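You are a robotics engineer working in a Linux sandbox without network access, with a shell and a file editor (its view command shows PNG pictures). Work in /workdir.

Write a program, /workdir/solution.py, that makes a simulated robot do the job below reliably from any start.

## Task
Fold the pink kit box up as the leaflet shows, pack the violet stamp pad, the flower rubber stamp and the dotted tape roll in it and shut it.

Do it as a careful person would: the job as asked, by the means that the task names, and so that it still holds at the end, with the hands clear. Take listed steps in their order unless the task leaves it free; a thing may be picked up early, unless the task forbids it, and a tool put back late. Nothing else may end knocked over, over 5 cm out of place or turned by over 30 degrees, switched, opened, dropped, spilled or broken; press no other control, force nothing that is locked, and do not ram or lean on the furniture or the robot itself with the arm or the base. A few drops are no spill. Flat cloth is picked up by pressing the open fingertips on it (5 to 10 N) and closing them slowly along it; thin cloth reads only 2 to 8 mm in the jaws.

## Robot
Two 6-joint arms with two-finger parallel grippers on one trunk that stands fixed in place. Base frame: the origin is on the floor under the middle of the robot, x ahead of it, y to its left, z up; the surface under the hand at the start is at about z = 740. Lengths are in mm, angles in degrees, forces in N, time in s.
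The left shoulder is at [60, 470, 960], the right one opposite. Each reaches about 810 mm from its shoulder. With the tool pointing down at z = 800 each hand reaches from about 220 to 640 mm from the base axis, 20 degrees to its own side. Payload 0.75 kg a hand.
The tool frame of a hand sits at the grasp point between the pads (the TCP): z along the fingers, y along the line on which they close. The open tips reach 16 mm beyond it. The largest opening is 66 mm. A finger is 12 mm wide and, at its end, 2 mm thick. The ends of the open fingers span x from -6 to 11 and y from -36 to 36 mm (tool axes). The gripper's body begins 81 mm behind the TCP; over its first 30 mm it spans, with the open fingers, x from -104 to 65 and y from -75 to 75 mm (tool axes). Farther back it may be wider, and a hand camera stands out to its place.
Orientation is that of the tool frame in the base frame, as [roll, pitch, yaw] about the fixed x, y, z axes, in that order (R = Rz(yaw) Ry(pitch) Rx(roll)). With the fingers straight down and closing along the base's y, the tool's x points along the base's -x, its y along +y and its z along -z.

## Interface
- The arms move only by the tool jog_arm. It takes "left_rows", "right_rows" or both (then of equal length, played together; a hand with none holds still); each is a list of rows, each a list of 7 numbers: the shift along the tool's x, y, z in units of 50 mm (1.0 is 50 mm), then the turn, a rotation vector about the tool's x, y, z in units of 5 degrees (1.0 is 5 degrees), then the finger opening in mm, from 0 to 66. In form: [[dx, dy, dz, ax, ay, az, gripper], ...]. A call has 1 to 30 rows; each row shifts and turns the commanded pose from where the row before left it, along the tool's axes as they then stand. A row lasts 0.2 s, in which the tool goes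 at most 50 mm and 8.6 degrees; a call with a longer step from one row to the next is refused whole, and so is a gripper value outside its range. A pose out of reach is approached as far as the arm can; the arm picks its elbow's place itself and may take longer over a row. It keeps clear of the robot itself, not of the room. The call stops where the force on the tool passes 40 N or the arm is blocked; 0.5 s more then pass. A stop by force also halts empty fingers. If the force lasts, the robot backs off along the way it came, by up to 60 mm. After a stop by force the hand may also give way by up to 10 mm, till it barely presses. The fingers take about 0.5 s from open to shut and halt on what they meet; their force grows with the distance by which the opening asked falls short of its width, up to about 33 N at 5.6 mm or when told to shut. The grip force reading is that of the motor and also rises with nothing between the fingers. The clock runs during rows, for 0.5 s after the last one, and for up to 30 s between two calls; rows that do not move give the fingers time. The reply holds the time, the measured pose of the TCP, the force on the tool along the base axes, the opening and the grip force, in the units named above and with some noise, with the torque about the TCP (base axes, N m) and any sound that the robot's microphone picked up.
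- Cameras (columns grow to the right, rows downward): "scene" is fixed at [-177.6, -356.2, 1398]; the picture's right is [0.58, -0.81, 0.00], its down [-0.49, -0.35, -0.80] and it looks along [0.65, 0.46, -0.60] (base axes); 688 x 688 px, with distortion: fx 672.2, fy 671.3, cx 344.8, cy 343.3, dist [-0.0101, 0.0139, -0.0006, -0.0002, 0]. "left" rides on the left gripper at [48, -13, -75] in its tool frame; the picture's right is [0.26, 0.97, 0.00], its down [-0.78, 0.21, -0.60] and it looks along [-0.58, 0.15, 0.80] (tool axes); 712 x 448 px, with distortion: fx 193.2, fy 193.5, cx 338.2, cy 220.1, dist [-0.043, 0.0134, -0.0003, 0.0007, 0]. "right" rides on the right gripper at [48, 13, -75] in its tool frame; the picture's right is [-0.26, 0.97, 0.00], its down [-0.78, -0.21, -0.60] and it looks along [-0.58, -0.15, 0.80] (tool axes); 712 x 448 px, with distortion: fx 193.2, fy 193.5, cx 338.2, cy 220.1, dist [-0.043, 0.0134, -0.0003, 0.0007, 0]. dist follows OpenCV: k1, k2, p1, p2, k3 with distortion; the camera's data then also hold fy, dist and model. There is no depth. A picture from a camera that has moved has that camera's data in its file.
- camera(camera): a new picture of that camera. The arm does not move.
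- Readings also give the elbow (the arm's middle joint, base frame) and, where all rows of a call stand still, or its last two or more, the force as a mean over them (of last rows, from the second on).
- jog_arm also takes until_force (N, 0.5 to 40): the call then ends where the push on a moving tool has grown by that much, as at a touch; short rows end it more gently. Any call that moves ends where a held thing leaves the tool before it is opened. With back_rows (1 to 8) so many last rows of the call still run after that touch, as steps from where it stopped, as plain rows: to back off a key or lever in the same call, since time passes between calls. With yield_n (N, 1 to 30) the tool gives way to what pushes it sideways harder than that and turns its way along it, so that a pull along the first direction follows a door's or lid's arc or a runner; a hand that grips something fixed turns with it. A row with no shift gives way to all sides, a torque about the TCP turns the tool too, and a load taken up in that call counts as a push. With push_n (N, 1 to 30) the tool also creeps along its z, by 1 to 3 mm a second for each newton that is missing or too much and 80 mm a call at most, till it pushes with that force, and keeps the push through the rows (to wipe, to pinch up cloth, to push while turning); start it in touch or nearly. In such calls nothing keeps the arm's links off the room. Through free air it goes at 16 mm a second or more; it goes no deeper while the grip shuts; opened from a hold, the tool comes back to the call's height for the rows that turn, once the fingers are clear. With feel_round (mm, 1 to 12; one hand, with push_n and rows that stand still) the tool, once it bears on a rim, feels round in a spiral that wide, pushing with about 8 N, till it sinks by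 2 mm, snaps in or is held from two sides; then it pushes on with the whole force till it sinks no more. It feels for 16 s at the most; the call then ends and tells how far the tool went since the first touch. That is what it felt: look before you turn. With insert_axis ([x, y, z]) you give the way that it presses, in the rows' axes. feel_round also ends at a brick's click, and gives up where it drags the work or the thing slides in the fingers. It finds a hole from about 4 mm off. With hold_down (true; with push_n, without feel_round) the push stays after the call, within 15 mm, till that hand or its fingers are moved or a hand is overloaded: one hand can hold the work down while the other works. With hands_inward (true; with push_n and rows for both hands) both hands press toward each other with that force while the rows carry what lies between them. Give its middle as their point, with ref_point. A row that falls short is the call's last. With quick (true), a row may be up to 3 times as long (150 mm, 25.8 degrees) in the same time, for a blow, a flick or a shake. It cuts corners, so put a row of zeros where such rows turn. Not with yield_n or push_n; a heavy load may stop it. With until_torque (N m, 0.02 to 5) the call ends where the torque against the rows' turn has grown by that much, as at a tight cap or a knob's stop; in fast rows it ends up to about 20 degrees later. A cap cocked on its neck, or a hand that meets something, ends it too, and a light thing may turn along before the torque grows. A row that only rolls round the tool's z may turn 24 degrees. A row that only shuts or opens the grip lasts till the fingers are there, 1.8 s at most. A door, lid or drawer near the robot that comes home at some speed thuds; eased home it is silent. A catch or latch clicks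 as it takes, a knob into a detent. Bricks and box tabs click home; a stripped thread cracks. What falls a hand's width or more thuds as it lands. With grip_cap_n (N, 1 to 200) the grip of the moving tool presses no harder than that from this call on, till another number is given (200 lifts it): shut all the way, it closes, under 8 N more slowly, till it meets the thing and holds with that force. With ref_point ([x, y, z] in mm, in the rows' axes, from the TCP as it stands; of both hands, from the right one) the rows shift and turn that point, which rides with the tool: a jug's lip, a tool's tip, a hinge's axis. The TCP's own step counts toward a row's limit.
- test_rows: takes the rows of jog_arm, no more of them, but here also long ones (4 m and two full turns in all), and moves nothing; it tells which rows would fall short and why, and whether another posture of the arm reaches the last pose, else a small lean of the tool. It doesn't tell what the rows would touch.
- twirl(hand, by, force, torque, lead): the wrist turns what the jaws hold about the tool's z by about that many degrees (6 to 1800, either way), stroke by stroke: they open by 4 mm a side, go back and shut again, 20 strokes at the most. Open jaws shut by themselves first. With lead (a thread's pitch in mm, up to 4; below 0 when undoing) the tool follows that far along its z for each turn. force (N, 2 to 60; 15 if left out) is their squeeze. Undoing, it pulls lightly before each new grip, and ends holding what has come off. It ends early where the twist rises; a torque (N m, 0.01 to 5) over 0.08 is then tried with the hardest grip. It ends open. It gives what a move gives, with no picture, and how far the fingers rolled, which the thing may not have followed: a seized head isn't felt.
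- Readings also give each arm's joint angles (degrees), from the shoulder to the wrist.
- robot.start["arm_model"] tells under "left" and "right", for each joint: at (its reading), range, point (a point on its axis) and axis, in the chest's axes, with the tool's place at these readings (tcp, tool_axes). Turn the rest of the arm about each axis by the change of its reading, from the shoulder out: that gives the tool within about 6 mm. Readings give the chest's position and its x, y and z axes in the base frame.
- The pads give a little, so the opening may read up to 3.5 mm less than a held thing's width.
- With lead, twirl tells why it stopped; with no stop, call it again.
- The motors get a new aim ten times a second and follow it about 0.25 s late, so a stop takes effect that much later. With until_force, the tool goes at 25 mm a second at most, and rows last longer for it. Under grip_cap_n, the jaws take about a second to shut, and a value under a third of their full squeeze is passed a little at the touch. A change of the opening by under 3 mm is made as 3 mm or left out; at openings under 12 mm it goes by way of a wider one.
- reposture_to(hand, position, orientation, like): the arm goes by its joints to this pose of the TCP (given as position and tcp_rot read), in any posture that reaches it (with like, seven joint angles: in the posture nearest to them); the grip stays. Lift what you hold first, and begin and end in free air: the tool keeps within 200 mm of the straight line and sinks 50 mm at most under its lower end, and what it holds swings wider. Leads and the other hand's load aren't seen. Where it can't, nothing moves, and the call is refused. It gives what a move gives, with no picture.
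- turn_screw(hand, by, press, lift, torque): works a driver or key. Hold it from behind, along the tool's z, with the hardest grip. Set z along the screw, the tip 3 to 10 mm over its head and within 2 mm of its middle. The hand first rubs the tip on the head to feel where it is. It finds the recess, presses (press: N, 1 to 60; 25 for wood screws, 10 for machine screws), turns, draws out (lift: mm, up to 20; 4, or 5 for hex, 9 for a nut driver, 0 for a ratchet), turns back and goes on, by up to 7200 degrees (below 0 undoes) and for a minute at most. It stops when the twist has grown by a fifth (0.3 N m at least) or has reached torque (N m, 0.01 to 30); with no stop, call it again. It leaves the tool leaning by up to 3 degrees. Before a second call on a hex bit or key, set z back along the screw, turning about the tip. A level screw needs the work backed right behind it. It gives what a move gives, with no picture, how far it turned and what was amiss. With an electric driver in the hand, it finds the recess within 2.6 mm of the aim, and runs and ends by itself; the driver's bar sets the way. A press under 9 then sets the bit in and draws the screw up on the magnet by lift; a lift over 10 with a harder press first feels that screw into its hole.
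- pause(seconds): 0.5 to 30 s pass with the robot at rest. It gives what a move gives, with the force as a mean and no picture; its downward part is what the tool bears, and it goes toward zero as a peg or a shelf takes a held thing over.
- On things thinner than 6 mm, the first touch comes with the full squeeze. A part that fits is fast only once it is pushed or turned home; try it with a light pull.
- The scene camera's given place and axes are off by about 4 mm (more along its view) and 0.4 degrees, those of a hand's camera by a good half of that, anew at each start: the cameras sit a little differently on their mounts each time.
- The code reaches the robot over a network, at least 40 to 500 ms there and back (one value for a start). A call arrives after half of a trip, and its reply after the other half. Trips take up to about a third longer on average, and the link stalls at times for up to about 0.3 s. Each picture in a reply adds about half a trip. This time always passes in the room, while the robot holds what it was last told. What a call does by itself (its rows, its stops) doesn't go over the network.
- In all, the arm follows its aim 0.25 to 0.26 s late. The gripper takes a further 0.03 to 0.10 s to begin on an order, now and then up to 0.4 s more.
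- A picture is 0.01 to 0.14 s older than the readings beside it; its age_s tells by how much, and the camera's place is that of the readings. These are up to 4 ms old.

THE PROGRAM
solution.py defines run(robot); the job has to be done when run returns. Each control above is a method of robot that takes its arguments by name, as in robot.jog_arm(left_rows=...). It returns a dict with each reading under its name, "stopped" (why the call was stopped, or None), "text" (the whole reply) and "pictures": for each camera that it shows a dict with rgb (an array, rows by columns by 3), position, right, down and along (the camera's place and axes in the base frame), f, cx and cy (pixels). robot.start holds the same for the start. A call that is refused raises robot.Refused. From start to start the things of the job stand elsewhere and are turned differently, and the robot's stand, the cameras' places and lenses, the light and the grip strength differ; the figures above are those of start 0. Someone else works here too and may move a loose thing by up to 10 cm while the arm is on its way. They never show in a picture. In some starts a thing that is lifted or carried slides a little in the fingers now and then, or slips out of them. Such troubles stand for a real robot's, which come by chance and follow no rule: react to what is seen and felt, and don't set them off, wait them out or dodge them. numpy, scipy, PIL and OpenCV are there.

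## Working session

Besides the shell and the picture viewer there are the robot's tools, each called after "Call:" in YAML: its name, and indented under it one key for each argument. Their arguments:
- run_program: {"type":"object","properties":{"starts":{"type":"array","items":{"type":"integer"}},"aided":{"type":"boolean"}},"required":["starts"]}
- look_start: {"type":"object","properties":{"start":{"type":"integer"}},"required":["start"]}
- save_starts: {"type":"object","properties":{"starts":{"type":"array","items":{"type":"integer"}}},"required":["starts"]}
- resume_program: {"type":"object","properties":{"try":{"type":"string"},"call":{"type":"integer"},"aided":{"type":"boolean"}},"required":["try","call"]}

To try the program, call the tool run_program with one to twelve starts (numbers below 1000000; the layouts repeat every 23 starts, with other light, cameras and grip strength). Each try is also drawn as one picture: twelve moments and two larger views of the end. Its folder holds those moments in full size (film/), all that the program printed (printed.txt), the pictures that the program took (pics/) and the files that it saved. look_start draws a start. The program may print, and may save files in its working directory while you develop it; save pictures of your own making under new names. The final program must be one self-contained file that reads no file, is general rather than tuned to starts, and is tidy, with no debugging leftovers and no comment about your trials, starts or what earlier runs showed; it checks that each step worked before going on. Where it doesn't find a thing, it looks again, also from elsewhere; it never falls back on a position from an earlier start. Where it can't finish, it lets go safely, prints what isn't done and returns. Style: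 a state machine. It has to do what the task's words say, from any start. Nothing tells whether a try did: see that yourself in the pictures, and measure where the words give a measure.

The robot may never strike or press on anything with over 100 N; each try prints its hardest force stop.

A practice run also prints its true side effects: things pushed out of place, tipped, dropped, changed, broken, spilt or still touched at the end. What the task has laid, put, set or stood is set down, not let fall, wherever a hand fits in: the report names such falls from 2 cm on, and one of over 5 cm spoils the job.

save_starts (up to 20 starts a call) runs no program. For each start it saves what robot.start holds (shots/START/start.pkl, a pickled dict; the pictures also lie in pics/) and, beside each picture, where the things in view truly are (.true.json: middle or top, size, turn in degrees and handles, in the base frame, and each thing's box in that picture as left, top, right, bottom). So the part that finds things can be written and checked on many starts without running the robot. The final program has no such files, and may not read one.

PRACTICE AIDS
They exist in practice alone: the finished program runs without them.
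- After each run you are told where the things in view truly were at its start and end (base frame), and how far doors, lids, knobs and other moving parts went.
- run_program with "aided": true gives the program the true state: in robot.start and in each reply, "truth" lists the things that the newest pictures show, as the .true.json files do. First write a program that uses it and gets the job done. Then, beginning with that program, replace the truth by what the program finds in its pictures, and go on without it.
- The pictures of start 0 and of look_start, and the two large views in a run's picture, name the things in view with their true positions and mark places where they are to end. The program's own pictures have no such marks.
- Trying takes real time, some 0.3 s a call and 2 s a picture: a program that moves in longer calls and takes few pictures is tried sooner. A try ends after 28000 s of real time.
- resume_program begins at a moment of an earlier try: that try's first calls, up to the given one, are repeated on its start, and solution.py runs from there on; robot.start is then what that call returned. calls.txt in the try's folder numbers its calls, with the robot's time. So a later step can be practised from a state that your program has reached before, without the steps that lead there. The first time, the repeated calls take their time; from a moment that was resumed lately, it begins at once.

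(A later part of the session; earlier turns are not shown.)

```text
truly, at the start (base frame, mm): pink kit box middle [395.0, 46.0, 741.0], turned 10.0 degrees; violet stamp pad middle [396.0, -212.0, 748.0], turned 149.0 degrees; pink kit box inside top [394.0, 48.0, 743.0], turned 10.0 degrees; flower rubber stamp middle [362.0, -319.0, 749.0], turned 25.0 degrees; dotted tape roll middle [560.0, -146.0, 749.0], turned -110.0 degrees; pink kit box left side middle [280.0, 25.0, 741.0], turned to -0.0 degrees (shut 90.0, open 0.0); pink kit box back wall middle [377.0, 141.0, 741.0], turned to -0.0 degrees (shut 90.0, open 0.0); pink kit box left back ear middle [263.0, 119.0, 741.0], turned to 0.0 degrees (shut 90.0, open 0.0); pink kit box front wall middle [412.0, -49.0, 741.0], turned to -0.0 degrees (shut 90.0, open 0.0); pink kit box left front ear middle [298.0, -71.0, 741.0], turned to -0.0 degrees (shut 90.0, open 0.0); pink kit box wall top middle [417.0, -76.0, 741.0], turned to -0.0 degrees (shut 90.0, open 0.0); pink kit box right side middle [509.0, 67.0, 741.0], turned to 0.0 degrees (shut 90.0, open 0.0); pink kit box inner wall middle [422.0, -103.0, 741.0], turned to -0.0 degrees (shut 90.0, open 0.0); pink kit box right back ear middle [491.0, 161.0, 741.0], turned to 0.0 degrees (shut 90.0, open 0.0); pink kit box lid middle [361.0, 230.0, 741.0], turned to -0.0 degrees (shut 90.0, open 0.0); pink kit box left lid wing middle [257.0, 214.0, 741.0], turned to 0.0 degrees (shut 90.0, open 0.0)
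truly, at the end (base frame, mm): pink kit box middle [381.0, -74.0, 742.0], turned -5.0 degrees; violet stamp pad middle [522.0, -310.0, 748.0], turned 46.0 degrees; pink kit box inside top [381.0, -72.0, 743.0], turned -5.0 degrees; flower rubber stamp middle [586.0, -372.0, 749.0], turned -89.0 degrees; dotted tape roll middle [560.0, -146.0, 749.0], turned -110.0 degrees; red swatch pad middle [345.0, 530.0, 752.0], turned -90.0 degrees; spine bar middle [401.0, 530.0, 751.0], turned -90.0 degrees; pink kit box wall top middle [372.0, -176.0, 784.0], turned to 16.2 degrees (shut 90.0, open 0.0); pink kit box inner wall middle [374.0, -159.0, 802.0], turned to 73.1 degrees (shut 90.0, open 0.0); purple swatch pad middle [469.0, 530.0, 752.0], turned -90.0 degrees; slatted paper rest middle [460.0, 530.0, 744.0], turned -90.0 degrees; pink kit box lid flap middle [405.0, 199.0, 742.0], turned to 0.4 degrees (shut 90.0, open 0.0); pink kit box left front ear middle [310.0, -137.0, 770.0], turned to 87.8 degrees (shut 90.0, open 0.0); pink kit box front wall middle [374.0, -160.0, 761.0], turned to 52.3 degrees (shut 90.0, open 0.0); pink kit box left lid wing middle [293.0, 125.0, 742.0], turned to 0.5 degrees (shut 90.0, open 0.0); pink kit box right front ear middle [442.0, -153.0, 771.0], turned to 79.3 degrees (shut 90.0, open 0.0)
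truly, parts that move: pink kit box left side turns from 90 (shut) to 0 (open) degrees: -0 at the start, -0 to 137.2 on the way, 82.2 at the end; pink kit box back wall turns from 90 (shut) to 0 (open) degrees: -0 at the start, -0.9 to 1.3 on the way, -0 at the end; pink kit box left back ear turns from 90 (shut) to 0 (open) degrees: 0 at the start, -5.5 to 146.8 on the way, 86.5 at the end; pink kit box front wall turns from 90 (shut) to 0 (open) degrees: -0 at the start, -0.1 to 91.5 on the way, 52.3 at the end; pink kit box left front ear turns from 90 (shut) to 0 (open) degrees: -0 at the start, -5.5 to 146.8 on the way, 87.8 at the end; pink kit box wall top turns from 90 (shut) to 0 (open) degrees: -0 at the start, -0.1 to 60.7 on the way, 16.2 at the end; pink kit box right side turns from 90 (shut) to 0 (open) degrees: 0 at the start, 0 to 133.9 on the way, 79.3 at the end; pink kit box inner wall turns from 90 (shut) to 0 (open) degrees: -0 at the start, -0 to 121 on the way, 73.1 at the end
fold the front: the inner wall is not down
fold the front: the inner wall is not down
fold the front: the inner wall is not down
fold the front: the inner wall is not down
fold the front: the inner wall is not down
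fold the front: the inner wall is not down
fold the front: the inner wall is not down
Not done: fold the front, fold the left wing, fold the right wing, fold the flap, raise the back wall, pack the items, shut the lid

start 109: the program ran to its end; ended at 2086 s after 906 calls; force stops 0; side effects: none; picture: runs/066_start109/film.png
truly, at the start (base frame, mm): pink kit box middle [394.0, 25.0, 741.0], turned 6.0 degrees; violet stamp pad middle [366.0, -375.0, 748.0], turned -32.0 degrees; pink kit box inside top [394.0, 27.0, 743.0], turned 6.0 degrees; flower rubber stamp middle [513.0, -232.0, 749.0], turned 23.0 degrees; dotted tape roll middle [354.0, -202.0, 749.0], turned -28.0 degrees; pink kit box left side middle [279.0, 12.0, 741.0], turned to 0.0 degrees (shut 90.0, open 0.0); pink kit box left back ear middle [268.0, 107.0, 741.0], turned to 0.0 degrees (shut 90.0, open 0.0); pink kit box inner wall middle [411.0, -125.0, 741.0], turned to -0.0 degrees (shut 90.0, open 0.0); pink kit box left front ear middle [290.0, -85.0, 741.0], turned to -0.0 degrees (shut 90.0, open 0.0); pink kit box back wall middle [383.0, 121.0, 741.0], turned to -0.0 degrees (shut 90.0, open 0.0); pink kit box wall top middle [408.0, -98.0, 741.0], turned to -0.0 degrees (shut 90.0, open 0.0); pink kit box front wall middle [405.0, -70.0, 741.0], turned to -0.0 degrees (shut 90.0, open 0.0); pink kit box left lid wing middle [268.0, 202.0, 741.0], turned to 0.0 degrees (shut 90.0, open 0.0); pink kit box lid middle [373.0, 211.0, 741.0], turned to -0.0 degrees (shut 90.0, open 0.0); pink kit box right side middle [510.0, 38.0, 741.0], turned to 0.0 degrees (shut 90.0, open 0.0); pink kit box right back ear middle [499.0, 133.0, 741.0], turned to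 0.0 degrees (shut 90.0, open 0.0)
truly, at the end (base frame, mm): pink kit box middle [390.0, -111.0, 741.0], turned 0.0 degrees; violet stamp pad middle [388.0, -109.0, 751.0], turned -90.0 degrees; pink kit box inside top [390.0, -110.0, 743.0], turned 0.0 degrees; flower rubber stamp middle [338.0, -110.0, 752.0], turned 0.0 degrees; red swatch pad middle [295.0, 530.0, 752.0], turned -90.0 degrees; spine bar middle [351.0, 530.0, 751.0], turned -90.0 degrees; purple swatch pad middle [419.0, 530.0, 752.0], turned -90.0 degrees; slatted paper rest middle [410.0, 530.0, 744.0], turned -90.0 degrees; pink kit box wall top middle [390.0, -180.0, 791.0], turned to 80.2 degrees (shut 90.0, open 0.0); pink kit box left front ear middle [327.0, -180.0, 766.0], turned to 89.6 degrees (shut 90.0, open 0.0); pink kit box front wall middle [390.0, -183.0, 766.0], turned to 89.5 degrees (shut 90.0, open 0.0); pink kit box inner wall middle [390.0, -176.0, 768.0], turned to 98.9 degrees (shut 90.0, open 0.0); pink kit box lid flap middle [390.0, -172.0, 769.0], turned to 86.5 degrees (shut 90.0, open 0.0); orange swatch pad middle [497.0, 530.0, 752.0], turned -90.0 degrees; pink kit box left side middle [298.0, -112.0, 766.0], turned to 89.6 degrees (shut 90.0, open 0.0); pink kit box left lid wing middle [302.0, -107.0, 771.0], turned to 89.0 degrees (shut 90.0, open 0.0)
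truly, parts that move: pink kit box left side turns from 90 (shut) to 0 (open) degrees: 0 at the start, 0 to 136 on the way, 89.6 at the end; pink kit box left back ear turns from 90 (shut) to 0 (open) degrees: 0 at the start, -3.1 to 146.8 on the way, 89.4 at the end; pink kit box inner wall turns from 90 (shut) to 0 (open) degrees: -0 at the start, -0 to 108.6 on the way, 98.9 at the end; pink kit box left front ear turns from 90 (shut) to 0 (open) degrees: -0 at the start, -3.1 to 146.1 on the way, 89.6 at the end; pink kit box back wall turns from 90 (shut) to 0 (open) degrees: -0 at the start, -0.8 to 90.5 on the way, 87.5 at the end; pink kit box wall top turns from 90 (shut) to 0 (open) degrees: -0 at the start, -0.1 to 97.7 on the way, 80.2 at the end; pink kit box front wall turns from 90 (shut) to 0 (open) degrees: -0 at the start, -0.1 to 90.6 on the way, 89.5 at the end; pink kit box left lid wing turns from 90 (shut) to 0 (open) degrees: 0 at the start, 0 to 152.6 on the way, 89 at the end
The box is folded, packed and shut.

start 110: the program ran to its end; ended at 2491 s after 858 calls; force stops 0; side effects: none; picture: runs/066_start110/film.png
truly, at the start (base frame, mm): pink kit box middle [484.0, 82.0, 741.0], turned -4.0 degrees; violet stamp pad middle [595.0, -175.0, 748.0], turned 33.0 degrees; pink kit box inside top [484.0, 83.0, 743.0], turned -4.0 degrees; flower rubber stamp middle [465.0, -238.0, 749.0], turned 149.0 degrees; dotted tape roll middle [504.0, -157.0, 749.0], turned 160.0 degrees; pink kit box left side middle [368.0, 90.0, 741.0], turned to 0.0 degrees (shut 90.0, open 0.0); pink kit box left back ear middle [375.0, 185.0, 741.0], turned to 0.0 degrees (shut 90.0, open 0.0); pink kit box left front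 ear middle [361.0, -7.0, 741.0], turned to -0.0 degrees (shut 90.0, open 0.0); pink kit box back wall middle [491.0, 178.0, 741.0], turned to -0.0 degrees (shut 90.0, open 0.0); pink kit box left lid wing middle [392.0, 279.0, 741.0], turned to 0.0 degrees (shut 90.0, open 0.0); pink kit box inner wall middle [473.0, -69.0, 741.0], turned to -0.0 degrees (shut 90.0, open 0.0); pink kit box wall top middle [475.0, -42.0, 741.0], turned to -0.0 degrees (shut 90.0, open 0.0); pink kit box front wall middle [477.0, -14.0, 741.0], turned to -0.0 degrees (shut 90.0, open 0.0); pink kit box lid middle [497.0, 269.0, 741.0], turned to -0.0 degrees (shut 90.0, open 0.0); pink kit box right side middle [600.0, 73.0, 741.0], turned to 0.0 degrees (shut 90.0, open 0.0); pink kit box right back ear middle [606.0, 169.0, 741.0], turned to 0.0 degrees (shut 90.0, open 0.0)
truly, at the end (base frame, mm): pink kit box middle [396.0, -122.0, 741.0], turned -1.0 degrees; violet stamp pad middle [395.0, -121.0, 751.0], turned 89.0 degrees; pink kit box inside top [396.0, -120.0, 743.0], turned -1.0 degrees; flower rubber stamp middle [341.0, -120.0, 752.0], turned 89.0 degrees; pink kit box wall top middle [394.0, -190.0, 791.0], turned to 81.6 degrees (shut 90.0, open 0.0); pink kit box left front ear middle [332.0, -189.0, 766.0], turned to 89.6 degrees (shut 90.0, open 0.0); pink kit box front wall middle [394.0, -194.0, 766.0], turned to 89.5 degrees (shut 90.0, open 0.0); pink kit box inner wall middle [394.0, -186.0, 767.0], turned to 97.4 degrees (shut 90.0, open 0.0); poster letter h middle [265.0, -629.0, 752.0], turned -90.0 degrees; pink kit box lid flap middle [394.0, -182.0, 764.0], turned to 84.5 degrees (shut 90.0, open 0.0); spacing quad middle [343.0, -629.0, 749.0],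 turned -90.0 degrees; red swatch pad middle [395.0, 630.0, 752.0], turned -90.0 degrees; pink kit box left side middle [304.0, -120.0, 766.0], turned to 89.7 degrees (shut 90.0, open 0.0); pink kit box left lid wing middle [309.0, -115.0, 769.0], turned to 89.5 degrees (shut 90.0, open 0.0); spine bar middle [451.0, 630.0, 751.0], turned -90.0 degrees; pink kit box lid middle [396.0, -115.0, 787.0], turned to 95.2 degrees (shut 90.0, open 0.0)
truly, parts that move: pink kit box left side turns from 90 (shut) to 0 (open) degrees: 0 at the start, 0 to 136.6 on the way, 89.7 at the end; pink kit box left back ear turns from 90 (shut) to 0 (open) degrees: 0 at the start, -4.3 to 146.1 on the way, 89.4 at the end; pink kit box left front ear turns from 90 (shut) to 0 (open) degrees: -0 at the start, -4.3 to 146.6 on the way, 89.6 at the end; pink kit box back wall turns from 90 (shut) to 0 (open) degrees: -0 at the start, -0.7 to 90.5 on the way, 87.6 at the end; pink kit box left lid wing turns from 90 (shut) to 0 (open) degrees: 0 at the start, 0 to 154.3 on the way, 89.5 at the end; pink kit box inner wall turns from 90 (shut) to 0 (open) degrees: -0 at the start, -0.1 to 107.8 on the way, 97.4 at the end; pink kit box wall top turns from 90 (shut) to 0 (open) degrees: -0 at the start, -0.1 to 98.6 on the way, 81.6 at the end; pink kit box front wall turns from 90 (shut) to 0 (open) degrees: -0 at the start, -0.1 to 90.6 on the way, 89.5 at the end
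The box is folded, packed and shut.

start 111: the program ran to its end; ended at 2074 s after 846 calls; force stops 0; side effects: none; picture: runs/066_start111/film.png
truly, at the start (base frame, mm): pink kit box middle [478.0, -14.0, 741.0], turned -12.0 degrees; violet stamp pad middle [521.0, -291.0, 748.0], turned -50.0 degrees; pink kit box inside top [479.0, -13.0, 743.0], turned -12.0 degrees; flower rubber stamp middle [330.0, -351.0, 749.0], turned 14.0 degrees; dotted tape roll middle [325.0, -252.0, 749.0], turned -59.0 degrees; pink kit box left front ear middle [345.0, -87.0, 741.0], turned to -0.0 degrees (shut 90.0, open 0.0); pink kit box left side middle [365.0, 9.0, 741.0], turned to 0.0 degrees (shut 90.0, open 0.0); pink kit box left back ear middle [384.0, 102.0, 741.0], turned to 0.0 degrees (shut 90.0, open 0.0); pink kit box inner wall middle [448.0, -163.0, 741.0], turned to -0.0 degrees (shut 90.0, open 0.0); pink kit box front wall middle [459.0, -109.0, 741.0], turned to -0.0 degrees (shut 90.0, open 0.0); pink kit box wall top middle [454.0, -136.0, 741.0], turned to -0.0 degrees (shut 90.0, open 0.0); pink kit box back wall middle [498.0, 80.0, 741.0], turned to -0.0 degrees (shut 90.0, open 0.0); pink kit box left lid wing middle [413.0, 193.0, 741.0], turned to 0.0 degrees (shut 90.0, open 0.0); pink kit box right front ear middle [573.0, -133.0, 741.0], turned to -0.0 degrees (shut 90.0, open 0.0); pink kit box lid middle [516.0, 169.0, 741.0], turned to -0.0 degrees (shut 90.0, open 0.0); pink kit box right side middle [592.0, -38.0, 741.0], turned to 0.0 degrees (shut 90.0, open 0.0)
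truly, at the end (base frame, mm): pink kit box middle [392.0, -110.0, 741.0], turned -5.0 degrees; violet stamp pad middle [392.0, -109.0, 751.0], turned -94.0 degrees; pink kit box inside top [392.0, -109.0, 743.0], turned -5.0 degrees; flower rubber stamp middle [345.0, -104.0, 752.0], turned -4.0 degrees; dotted tape roll middle [444.0, -111.0, 752.0], turned 58.0 degrees; red swatch pad middle [295.0, 530.0, 752.0], turned -90.0 degrees; spine bar middle [351.0, 530.0, 751.0], turned -90.0 degrees; purple swatch pad middle [419.0, 530.0, 752.0], turned -90.0 degrees; slatted paper rest middle [410.0, 530.0, 744.0], turned -90.0 degrees; pink kit box wall top middle [386.0, -179.0, 791.0], turned to 80.3 degrees (shut 90.0, open 0.0); pink kit box left front ear middle [324.0, -173.0, 766.0], turned to 89.6 degrees (shut 90.0, open 0.0); pink kit box front wall middle [386.0, -182.0, 766.0], turned to 89.5 degrees (shut 90.0, open 0.0); pink kit box inner wall middle [387.0, -175.0, 768.0], turned to 98.8 degrees (shut 90.0, open 0.0); pink kit box lid flap middle [387.0, -170.0, 767.0], turned to 85.8 degrees (shut 90.0, open 0.0); orange swatch pad middle [497.0, 530.0, 752.0], turned -90.0 degrees; pink kit box left side middle [301.0, -103.0, 766.0], turned to 89.6 degrees (shut 90.0, open 0.0)
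truly, parts that move: pink kit box left front ear turns from 90 (shut) to 0 (open) degrees: -0 at the start, -4.3 to 147.3 on the way, 89.6 at the end; pink kit box left side turns from 90 (shut) to 0 (open) degrees: 0 at the start, 0 to 136.6 on the way, 89.6 at the end; pink kit box left back ear turns from 90 (shut) to 0 (open) degrees: 0 at the start, -4.3 to 146.8 on the way, 89.4 at the end; pink kit box inner wall turns from 90 (shut) to 0 (open) degrees: -0 at the start, -0 to 108.5 on the way, 98.8 at the end; pink kit box front wall turns from 90 (shut) to 0 (open) degrees: -0 at the start, -0.1 to 90.6 on the way, 89.5 at the end; pink kit box wall top turns from 90 (shut) to 0 (open) degrees: -0 at the start, -0.1 to 97.3 on the way, 80.3 at the end; pink kit box back wall turns from 90 (shut) to 0 (open) degrees: -0 at the start, -0.8 to 90.5 on the way, 87.5 at the end; pink kit box left lid wing turns from 90 (shut) to 0 (open) degrees: 0 at the start, 0 to 152.3 on the way, 90.3 at the end
The box is folded, packed and shut.
```

```bash
cd /workdir; cp solution.py tmp/solution_066.py; cp -r src tmp/src_066; ls runs/066_start108; ls runs/066_start108/pics | wc -l; cat src/4_fold.py
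```

```text
calls.txt
film
film.png
pics
printed.txt
solution.py
306
# ---------------------------------------------------------------- folding

def across(F, lean, tilt, side):
    """Tool axes that close across a crease, leant out over the flat panel and tilted along the crease."""
    return F[:3, :3] @ Ry(rad(lean)) @ Rx(-rad(tilt)) @ fingers_down([side, 0])


def has_card(rig, hand):
    return 1.2 < rig.opening(hand) < 4.8


# changes from one try at prying to the next: less inset, shift along the crease, and the grip's force
PRY_WAYS = (0, 0, 9), (0, 6, 9), (3, -6, 10), (0, 0, 10), (3, 6, 11), (5, -6, 9)


def pry(rig, hand, attempt, name, inset, along, side, top=24):
    """Bends a flat panel off the table far enough for a fingertip to get under its edge: one fingertip
    presses just inside the crease, the other takes the edge gently, and the hand rocks inward."""
    less, shift, cap = PRY_WAYS[attempt % len(PRY_WAYS)]
    inset, along = inset - less * (inset > 10), along + shift
    depth, press = DEPTH[name], 24
    opening = depth + inset + 4
    level = deg(2 * HALF / opening) + .2

    def rocked(lean, height, shut=True):
        a = rad(max(-lean, 0))
        span = inset * np.cos(a) + np.sqrt(depth ** 2 - (inset * np.sin(a)) ** 2) if shut else opening
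        return across(F, lean, 0, side), app(F, [-inset, along, HALF + height]), PAD - [0, side * span / 2, 0]

    def rock(leans, forces, **options):
        rig.follow(hand, [(at(*rocked(a, height)), depth - 8, DOWN * f) for a, f in zip(leans, forces)], **options)

    def has_edge():
        return rig.reading[hand + '_gripper_force'] > 3.5 and rig.opening(hand) > depth - 3
    F = rig.tracker.crease(name)
    travel(rig, hand, at(*rocked(level, 14, False)), opening)
    rig.see(hand, 5)
    F = rig.tracker.crease(name)
    rig.go(hand, at(*rocked(level, 7, False)), free=True)
    rig.settle(hand)
    height, lean = touch(rig, hand, *rocked(level, 0, False), press), 0
    rock([level] * 7 + list(np.linspace(level, -.5, 16)), [press] * 23, grip_cap_n=cap)
    for leans in np.array_split(np.arange(-1.5, -top - .1, -1.4), 3):
        if has_edge():
            rock(leans, [press] * len(leans))
            lean = leans[-1]
    if has_edge():
        rig.wait(6)
        rig.tracker.expect(name, 14, 4)
    rock(lean * np.linspace(1, .5, 5), press * np.array([.8, .6, .4, .3, .2]))
    rig.follow(hand, [(up(rig.aim(hand), z), opening, ZERO) for z in (1, 3, 6, 9, 14, 25, 36, 40)],
               grip_cap_n=FULL_GRIP)


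def sweep(rig, hand, name, along, lean, tilt, side, top, spots):
    """One fingertip gets under the panel's edge and carries it over to the top angle, where it takes its set."""
    depth = DEPTH[name]

    def finger(x, z):
        R = across(F, lean, tilt, side)
        return at(R, app(F, [x, along, z]), lowest_tip(R, 66, side))

    def behind(angle, out=0):
        overlap = np.interp(angle, [min(first, 49), 50, 90], [np.clip(depth * np.sin(rad(first)) - 3, 1, 11), 11, 14])
        u, t = radial(angle)
        x, _, z = depth * u - HALF * t - overlap * radial(max(angle, 84.3 - lean))[0]
        return finger(x + out, z)

    def pushing(angle):
        u, t = radial(angle)
        push = 4 * t * min((angle - first + 10) / 35, 1) - 5 * u * np.clip((75 - angle) / 30, 0, 1)
        return behind(angle), 66, F[:3, :3] @ push

    def reached():
        x, _, z = app(inv(F) @ rig.now(hand), lowest_tip(across(F, lean, tilt, side), 66, side))
        return deg(np.arctan2(z, x)) % 360
    F, first = rig.tracker.crease(name), rig.angle(name)
    hold(rig, OTHER[hand], spots, [(behind(a), 66) for a in np.linspace(first, top, 5)],
         panel_poses(rig.tracker.box(), {**rig.tracker.angles(), name: top}))
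    x, _, z = depth * radial(first)[0]
    travel(rig, hand, finger(x + 13, z + 18), 66)
    rig.see(hand)
    F, first = rig.tracker.crease(name), max(rig.angle(name), 8)
    x, _, z = depth * radial(first)[0]
    rig.go(hand, finger(x + 13, max(z, 16)), finger(x + 13, max(z - 13, 3)), step=8, free=True)
    angle = top - 10
    rig.follow(hand, [(behind(first, out), 66, ZERO) for out in (9, 5, 2, 0)]
               + [pushing(a) for a in [*np.arange(first + 3, angle - 2, 4.), angle]])
    rig.tracker.expect(name, KEEPS * top, 6)
    rig.wait(3)
    while reached() < top - 1.5 and angle < top + 14:
        angle += np.clip(.7 * (top - reached()), 2, 6)
        rig.follow(hand, [pushing(angle)])
        rig.wait(2)
    rig.wait(30)
    rig.follow(hand, [(behind(a), 66, ZERO) for a in np.arange(top - 5, KEEPS * top - 25, -8.)])
    rig.go(hand, up(rig.aim(hand), 60), step=20)
    park(rig, hand)
    unhold(rig, OTHER[hand])
    park(rig, OTHER[hand])


def twist_ear(rig, hand, name, side, top, spots):
    """Takes an ear of a standing side wall between the pads and turns it inward."""
    wall = PANELS[name][0]

    def grasp(angle, wall_angle=86):
        F = crease(panel_poses(rig.tracker.box(), {wall: wall_angle}), name)
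        u, t = radial(angle)
        return at(fingers_down(F[:3, :3] @ t * side), app(F, 39 * u + [0, np.sign(F[2, 1]) * 126, 0]), PAD)
    hold(rig, OTHER[hand], spots, [(grasp(a), 3) for a in np.linspace(0, top, 7)])
    travel(rig, hand, up(grasp(rig.angle(name), rig.angle(wall)), 30), 24)
    rig.see(hand)
    first, leaning = rig.angle(name), rig.angle(wall)
    rig.go(hand, grasp(first, leaning), step=8, free=True)
    rig.jaws(hand, 0)
    if not has_card(rig, hand):
        raise Trouble(f'the fingers missed the {name}')
    rig.follow(hand, [(grasp(a, np.interp(a, [first, first + 30], [leaning, 86])), 0, ZERO)
                      for a in np.linspace(first, top, 27)[1:]])
    rig.tracker.expect(name, KEEPS * top - 3, 6)
    if not has_card(rig, hand):
        raise Trouble(f'the {name} slipped from the fingers')
    rig.wait(30)
    rig.follow(hand, [(grasp(a), 0, ZERO) for a in np.arange(top - 6, KEEPS * top - 3, -7.)])
    rig.jaws(hand, 20, rows=2)
    rig.go(hand, up(rig.aim(hand), 40))
    park(rig, hand)
    unhold(rig, OTHER[hand])
    park(rig, OTHER[hand])


def clasp(rig, hand, path):
    """Holds the left side wall upright between the pads and presses the box on the table by it."""
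    def grasp(y, tilt, side, out=0, height=0):
        F = rig.tracker.crease('left side')
        way = F[:3, 1] @ rig.tracker.box()[:3, 1]
        return at(across(F, 0, tilt * way, side), app(F, [out, y * way, 12 + height]), PAD)
    avoid = swept(rig, OTHER[hand], path)
    option = choose(product((20, 30), (-40, -30, -20, 20, 30, 40), (1, -1)),
                    lambda *o: rate(rig, hand, [(grasp(*o), 3, None), (grasp(*o, 0, 60), 30, None)], avoid),
                    lambda y, tilt, side: y / 200, 'hold the side wall')
    travel(rig, hand, grasp(*option, 5, 55), 34)
    rig.see(hand)
    rig.go(hand, grasp(*option, 5), step=10, free=True)
    rig.go(hand, grasp(*option, 1), grasp(*option), grasp(*option), grip=0, grip_cap_n=FULL_GRIP)
    if not has_card(rig, hand):
        raise Trouble('the fingers missed the side wall')
    rig.holder = hand
    rig.go(hand, rig.aim(hand), push=DOWN * 18)


# The roll of the front: rows since the line before; angles of the front wall, wall top and inner wall; how far
# along the inner wall the fingertip is; the hand's lean and opening; the push across and along the inner wall.
ROLL = np.array([
    (0, 0, 12, 0, 39.3, 42, 0, 1, -4),
    (5, 17, 27, 9, 34.5, 42, 0, 1.6, -2),
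    (3, 38, 25, 8, 34.5, 39, 0, 2, 0),
    (7, 82, 20, 5, 6.5, 26, 0, 3, 0),       # close to the crease, so that it is the wall top that gives
    (3, 90, 27, 5, 8.5, 23, 0, 4, 2),
    (6, 90, 55, 11, 17.5, 20, 0, 6, 4),
    (3, 90, 64, 13, 21, 19, 0, 6, 3),
    (4, 72, 40, 10, 19, 22, 0, 2, 0),       # easing off lets the ears spring back
    (4, 78, 40, 10, 34.5, 22, 46, 2, 0),
    (3, 89, 50, 12, 34.5, 20, 48, 3, 0),
    (4, 89, 68, 12, 34.5, 18, 48, 4, 0),
    (16, 89, 90, 15, 34.5, 15, 44, 4, -1),
    (7, 90, 90, 42, 34.5, 10, 35, 5, -1)])
LOCKED = {'front wall': 89.5, 'wall top': 82, 'inner wall': 97, 'left side': 89, 'right side': 89,
          'left front ear': 89.5, 'right front ear': 89.5}
SHUT = {'back wall': 87.5, 'lid': 95, 'flap': 85}


def roll_path(F, keys, side=-1):
    """The inner finger raises the front wall and curls the wall top and the inner wall over the ears,
    and the outer one backs the front wall."""
    path, rows = [], np.cumsum(keys[:, 0])
    for row in np.arange(rows[-1] + 1):
        front, top, inner, reach, lean, opening, *push = [np.interp(row, rows, column) for column in keys.T[1:]]
        total = front + top + inner
        u, t = radial(total)
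        p = WALL * radial(front)[0] + 6.6 * radial(front + top)[0] + 47.5 * u - HALF * t
        p -= (47.5 - reach) * radial(max(total, 114 - lean))[0]
        tip = PAD - [0, side * (opening / 2 + np.interp(total, [165, 190], [2.5, 0])), 0]
        push = (push[0] * t + push[1] * u) * [total < 195, 1, 1]
        path.append((at(across(F, lean, 0, side), app(F, p), tip), opening, F[:3, :3] @ push))
    return path


def reroll(front, top, inner):
    """The roll for a front that has sprung open again and stands at these angles."""
    rows = [(0, front - 4, top - 6, inner - 8, 34.5, 25, 52, 0, 0), (4, front, top, inner, 34.5, 25, 46, 1, 0),
            (5, 70, 44, max(inner - 6, 10), 34.5, 22, 46, 2, 0), (7, 89, 55, max(inner - 6, 12), 34.5, 19, 46, 3, 0)]
    for count, least, lean, push in (16, 15, 15, 4), (7, 42, 10, 5):
        bend = np.clip(inner - 6, least, 55)
        rows.append((count, 90, 90, bend, 34.5, lean, np.interp(bend, (15, 42, 55), (44, 35, 31)), push, -1))
    return np.array(rows)


def roll_front(rig, hand, keys):
    """Rolls the front over the ears. Where the inner wall catches on a side wall, it is eased off so that the
    free side wall springs back, the held one is leant a little, and it is brought down again."""
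    other, path = OTHER[hand], roll_path(rig.tracker.crease('front wall'), keys)
    clasp(rig, other, path[::6])
    out = pose(p=rig.tracker.crease('front wall')[:3, 0] * 12)
    travel(rig, hand, up(out @ path[0][0], 30), path[0][1])
    rig.see(hand)
    F, path = rig.tracker.crease('left side'), roll_path(rig.tracker.crease('front wall'), keys)
    rig.go(hand, out @ path[0][0], step=8, free=True)
    rig.tracker.expect_all({'front wall': 50, 'wall top': 43, 'inner wall': 50}, 5)
    rig.clicks, eased = 0, len(path) - 30
    row = len(path) - 7 if keys is ROLL else eased
    rig.follow(hand, path[:row], grip_cap_n=18)
    for lean in 2, -2, 2, -3, 0:
        while rig.miss(hand)[2] < 9 and row < len(path):
            rig.follow(hand, path[row:row + 7])
            row += 7
        if rig.miss(hand)[2] < 9:
            return
        rig.follow(hand, path[row - 2:eased:-2])
        rig.go(other, F @ pose(Ry(rad(lean))) @ inv(F) @ rig.aim(other), push=DOWN * 18)
        row = eased + 2
    raise Trouble('the inner wall is blocked')


def lock_front(rig, hand, side=-1):
    """Pinches the inner wall against the front wall, frees the side wall, and strokes the inner wall down with
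    a light grip so that its tabs find their slots."""
    other, F = OTHER[hand], rig.tracker.crease('front wall')
    R = across(F, 0, 0, side)

    def pinch(opening, height, grip, force=0):
        return at(R, app(F, [HALF, 0, height]), PAD + [0, side * opening / 2, 0]), grip, DOWN * force
    rig.follow(hand, [pinch(w, z, w) for w, z in ((34, 19), (33, 15), (31, 12), (28, 8), (25, 7))])
    for _ in range(7):              # the tabs scrape over the floor, a little farther at each squeeze
        opening = rig.opening(hand)
        rig.follow(hand, [pinch(opening + (10 - opening) * t, 7 + 6 * t, 0)
                          for t in np.clip(np.arange(-2, 13) / 10, 0, 1)], grip_cap_n=FULL_GRIP)
        rig.follow(hand, [pinch(10, z, 0, f) for z, f in ((12, 0), (11, 0), (10, 2), (9, 4), (9, 6), (9, 8), (9, 8))])
        if not 10.5 < rig.opening(hand) < 28:
            break
    if not 6 < rig.opening(hand) < 12:
        raise Trouble('the inner wall is not down')
    rig.go(other, rig.aim(other))
    rig.jaws(other, 30, rows=2)
    rig.go(other, up(rig.aim(other), 55))
    rig.follow(hand, [pinch(10, 9, 0, f) for f in (8, 8, 11, 14, 17, 20, 22, 22, 22)], grip_cap_n=10)
    rig.go(hand, rig.now(hand))
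    rig.jaws(hand, 66, rows=5)      # wide, or a front that springs open would hang in the fingers
    rig.go(hand, pinch(10, 9, 66)[0], pinch(10, 85, 66)[0])
    park(rig, other)


def click_tabs(rig, hand):
    """Presses on the wall top till the tabs click."""
    for along in 0, 45, -45:
        if rig.clicks < 2:
            F = rig.tracker.crease('front wall')
            contact = across(F, 0, 0, -1), app(F, [-3.5, along, WALL + 3]), PAD
            travel(rig, hand, up(at(*contact), 12), 0)
            touch(rig, hand, *contact, 20)
            unhold(rig, hand)


def on_lid(F, back, lid):
    """The row for a fingertip that bears on the outside of the lid, near its far edge, at these angles."""
    u, t = radial(back + lid)
    lean = np.interp(back + lid, [10, 45, 120, 180], [38, 50, 40, 35])
    overlap = np.interp(back + lid, [5, 15, 50, 110], [10, 22, 22, 28])
    R = F[:3, :3] @ Ry(rad(lean)) @ fingers_down([0, 1])
    p = WALL * radial(back)[0] + LID * u - HALF * t - overlap * radial(max(back + lid, 108 - lean))[0]
    corner = max((-6, 11), key=lambda x: x * (F[:3, :3] @ t) @ R[:, 0])
    return at(R, app(F, p), [corner, 0, TIP]), 20, F[:3, :3] @ t * np.interp(back + lid, [20, 90, 180], [.5, 1.5, 2])


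def lid_path(F, *stops):
    """The path that takes back wall and lid through the given pairs of angles."""
    stops = np.array(stops, float)
    lengths = np.r_[0, np.cumsum(np.abs(np.diff(stops, axis=0)).sum(1))]
    return [on_lid(F, np.interp(s, lengths, stops[:, 0]), np.interp(s, lengths, stops[:, 1]))
            for s in np.linspace(0, lengths[-1], int(lengths[-1] / 4) + 2)]


def get_behind_lid(rig, hand):
    """Brings the fingertip to the start of a lid path and gives the angles at which that begins."""
    F, first = rig.tracker.crease('back wall'), (rig.angle('back wall'), rig.angle('lid'))
    start = pose(p=F[:3, 0] * 30 if sum(first) < 110 else -DOWN * 15) @ on_lid(F, *first)[0]
    travel(rig, hand, up(start, 30), 20)
    rig.go(hand, start, free=True)
    return first


def push_lid(rig, hand, *stops):
    """Follows a lid path a few degrees at a time, and gives up if the lid is blocked."""
    path = lid_path(rig.tracker.crease('back wall'), *stops)
    for first in range(0, len(path), 5):
        rig.follow(hand, path[first:first + 5])
        if rig.miss(hand)[2] > 7 and sum(stops[-1]) > 120:
            raise Trouble('the lid is blocked')


def lift_lid(rig, hand):
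    """Takes the near wing lightly and lifts the lid by it, so that it stays off the table."""
    def grasp(angle, out=0):
        box, (u, t) = rig.tracker.box(), radial(angle)
        place = app(rig.tracker.crease('back wall'), 118 * u + (24 + out) * t) - 87 * box[:3, 0]
        return at(box[:3, :3] @ Rx(-rad(6)) @ fingers_down([1, 0]), place, PAD - [0, 0, 6])
    first = max(rig.angle('back wall'), 0)
    travel(rig, hand, grasp(first, 45), 24)
    rig.see(hand, 3)
    rig.go(hand, grasp(first), step=8, free=True)
    rig.jaws(hand, 0, rows=6, cap=9)
    if not has_card(rig, hand):
        raise Trouble('the fingers missed the wing')
    rig.follow(hand, [(grasp(a), 0, ZERO) for a in np.arange(first + 3, 51, 3.)])
    rig.tracker.expect('back wall', 16, 6)
    rig.wait(10)
    rig.follow(hand, [(grasp(a), 0, ZERO) for a in np.arange(46, 20, -4.)])
    rig.jaws(hand, 24, rows=2)
    rig.go(hand, grasp(22, 45), step=12)


def steady(rig, hand):
    """Presses on the wall top with the hand leant outward, out of the lid's way."""
    def contact(height=0):
        F = rig.tracker.crease('front wall')
        R = across(F, 34, 0, -1)
        return R, app(F, [-6, 0, WALL + HALF + height]), PAD
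    travel(rig, hand, at(*contact(20)), 0)
    rig.see(hand, 3)
    rig.go(hand, at(*contact(8)), free=True)
    rig.settle(hand)
    rig.holder = hand
    if abs(touch(rig, hand, *contact(), 10)) > 6:
        raise Trouble('the fingertips missed the wall top')


def tuck(rig, hand):
    """The fingertips bend the flap inward and go down with it while the other hand lowers it into the box."""
    other, F = OTHER[hand], rig.tracker.crease('back wall')
    R = across(rig.tracker.crease('front wall'), 45, 0, -1)

    def finger(out, height):
        return at(R, app(F, [-out, 0, WALL + height]), PAD)
    rig.go(hand, rig.aim(hand))
    rig.go(hand, finger(148, 14), finger(161, 42), step=8)
    push_lid(rig, other, (90, 51), (90, 64))
    rig.go(hand, finger(140, 36), finger(124, 29), step=4)
    tracks = {hand: [], other: []}
    for lid in np.arange(65, 78):
        T, grip, push = on_lid(F, 90, lid)
        out, height = np.interp(lid, (64, 70.5, 77), (124, 126, 131)), np.interp(lid, (64, 70.5, 77), (29, 15, 10))
        tracks[other].append((rig.joints(other, T), grip, push))
        tracks[hand].append((rig.joints(hand, finger(out, height)), 0, ZERO))
    rig.play(tracks)
    rig.go(hand, finger(142, 16), finger(175, 45), step=8)


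def press_lid(rig, hand):
    """Holds the lid down till its creases have taken their set, and lifts off slowly."""
    rig.go(hand, rig.aim(hand), push=DOWN * 8)
    rig.wait(30)
    rig.wait(20)
    rig.go(hand, rig.aim(hand))
    rig.go(hand, up(rig.aim(hand), 40), step=2)
    park(rig, hand)
```

```bash
cd /workdir; ls runs/066_start108/pics | grep png | tr '\n' ' ' | cut -c1-3000; echo; sed -n 380,384p runs/066_start108/calls.txt | cut -c1-300; grep -n "grip_cap_n" runs/066_start108/calls.txt | cut -c1-150 | sed -n 1,30p
```

```text
000_left.png 000_right.png 000_scene.png 006_left.png 008_left.png 011_left.png 013_left.png 016_left.png 018_left.png 022_left.png 025_left.png 029_right.png 031_right.png 034_right.png 036_right.png 039_right.png 041_right.png 044_right.png 046_right.png 051_left.png 054_right.png 056_right.png 060_right.png 075_right.png 079_right.png 095_right.png 098_left.png 1002_right.png 1029_right.png 1031_right.png 1034_left.png 1040_right.png 1066_right.png 1068_right.png 1071_left.png 1077_right.png 108_right.png 1100_right.png 1102_right.png 1105_left.png 1111_right.png 1138_right.png 1140_right.png 1143_left.png 1149_right.png 1173_right.png 1175_right.png 1178_left.png 1187_right.png 1203_left.png 1206_left.png 1212_right.png 124_left.png 126_left.png 128_left.png 132_left.png 150_left.png 152_left.png 165_left.png 188_left.png 190_left.png 192_left.png 194_left.png 197_right.png 200_left.png 208_right.png 225_left.png 228_left.png 247_left.png 249_left.png 260_left.png 282_left.png 284_left.png 287_left.png 297_left.png 314_left.png 316_left.png 328_left.png 344_left.png 347_right.png 350_right.png 353_left.png 361_right.png 376_left.png 386_right.png 402_right.png 404_right.png 416_right.png 432_right.png 434_right.png 436_right.png 439_right.png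 459_right.png 461_right.png 464_left.png 470_right.png 490_right.png 492_right.png 495_left.png 501_right.png 528_right.png 530_right.png 534_left.png 540_right.png 566_right.png 569_right.png 572_left.png 578_right.png 605_right.png 607_right.png 610_left.png 616_right.png 643_right.png 645_right.png 648_left.png 654_right.png 680_right.png 682_right.png 685_left.png 691_right.png 718_right.png 720_right.png 723_left.png 731_right.png 747_left.png 750_left.png 756_right.png 782_right.png 784_right.png 787_left.png 793_right.png 816_right.png 818_right.png 821_left.png 827_right.png 853_right.png 855_right.png 858_left.png 864_right.png 889_right.png 891_right.png 894_left.png 901_right.png 927_right.png 929_right.png 932_left.png 940_right.png 957_left.png 960_left.png 966_right.png 991_right.png 993_right.png 996_left.png 

380 990.6 s jog_arm
381 996.0 s jog_arm
382 996.2 s camera
383 1000.9 s jog_arm
384 1001.1 s camera
```

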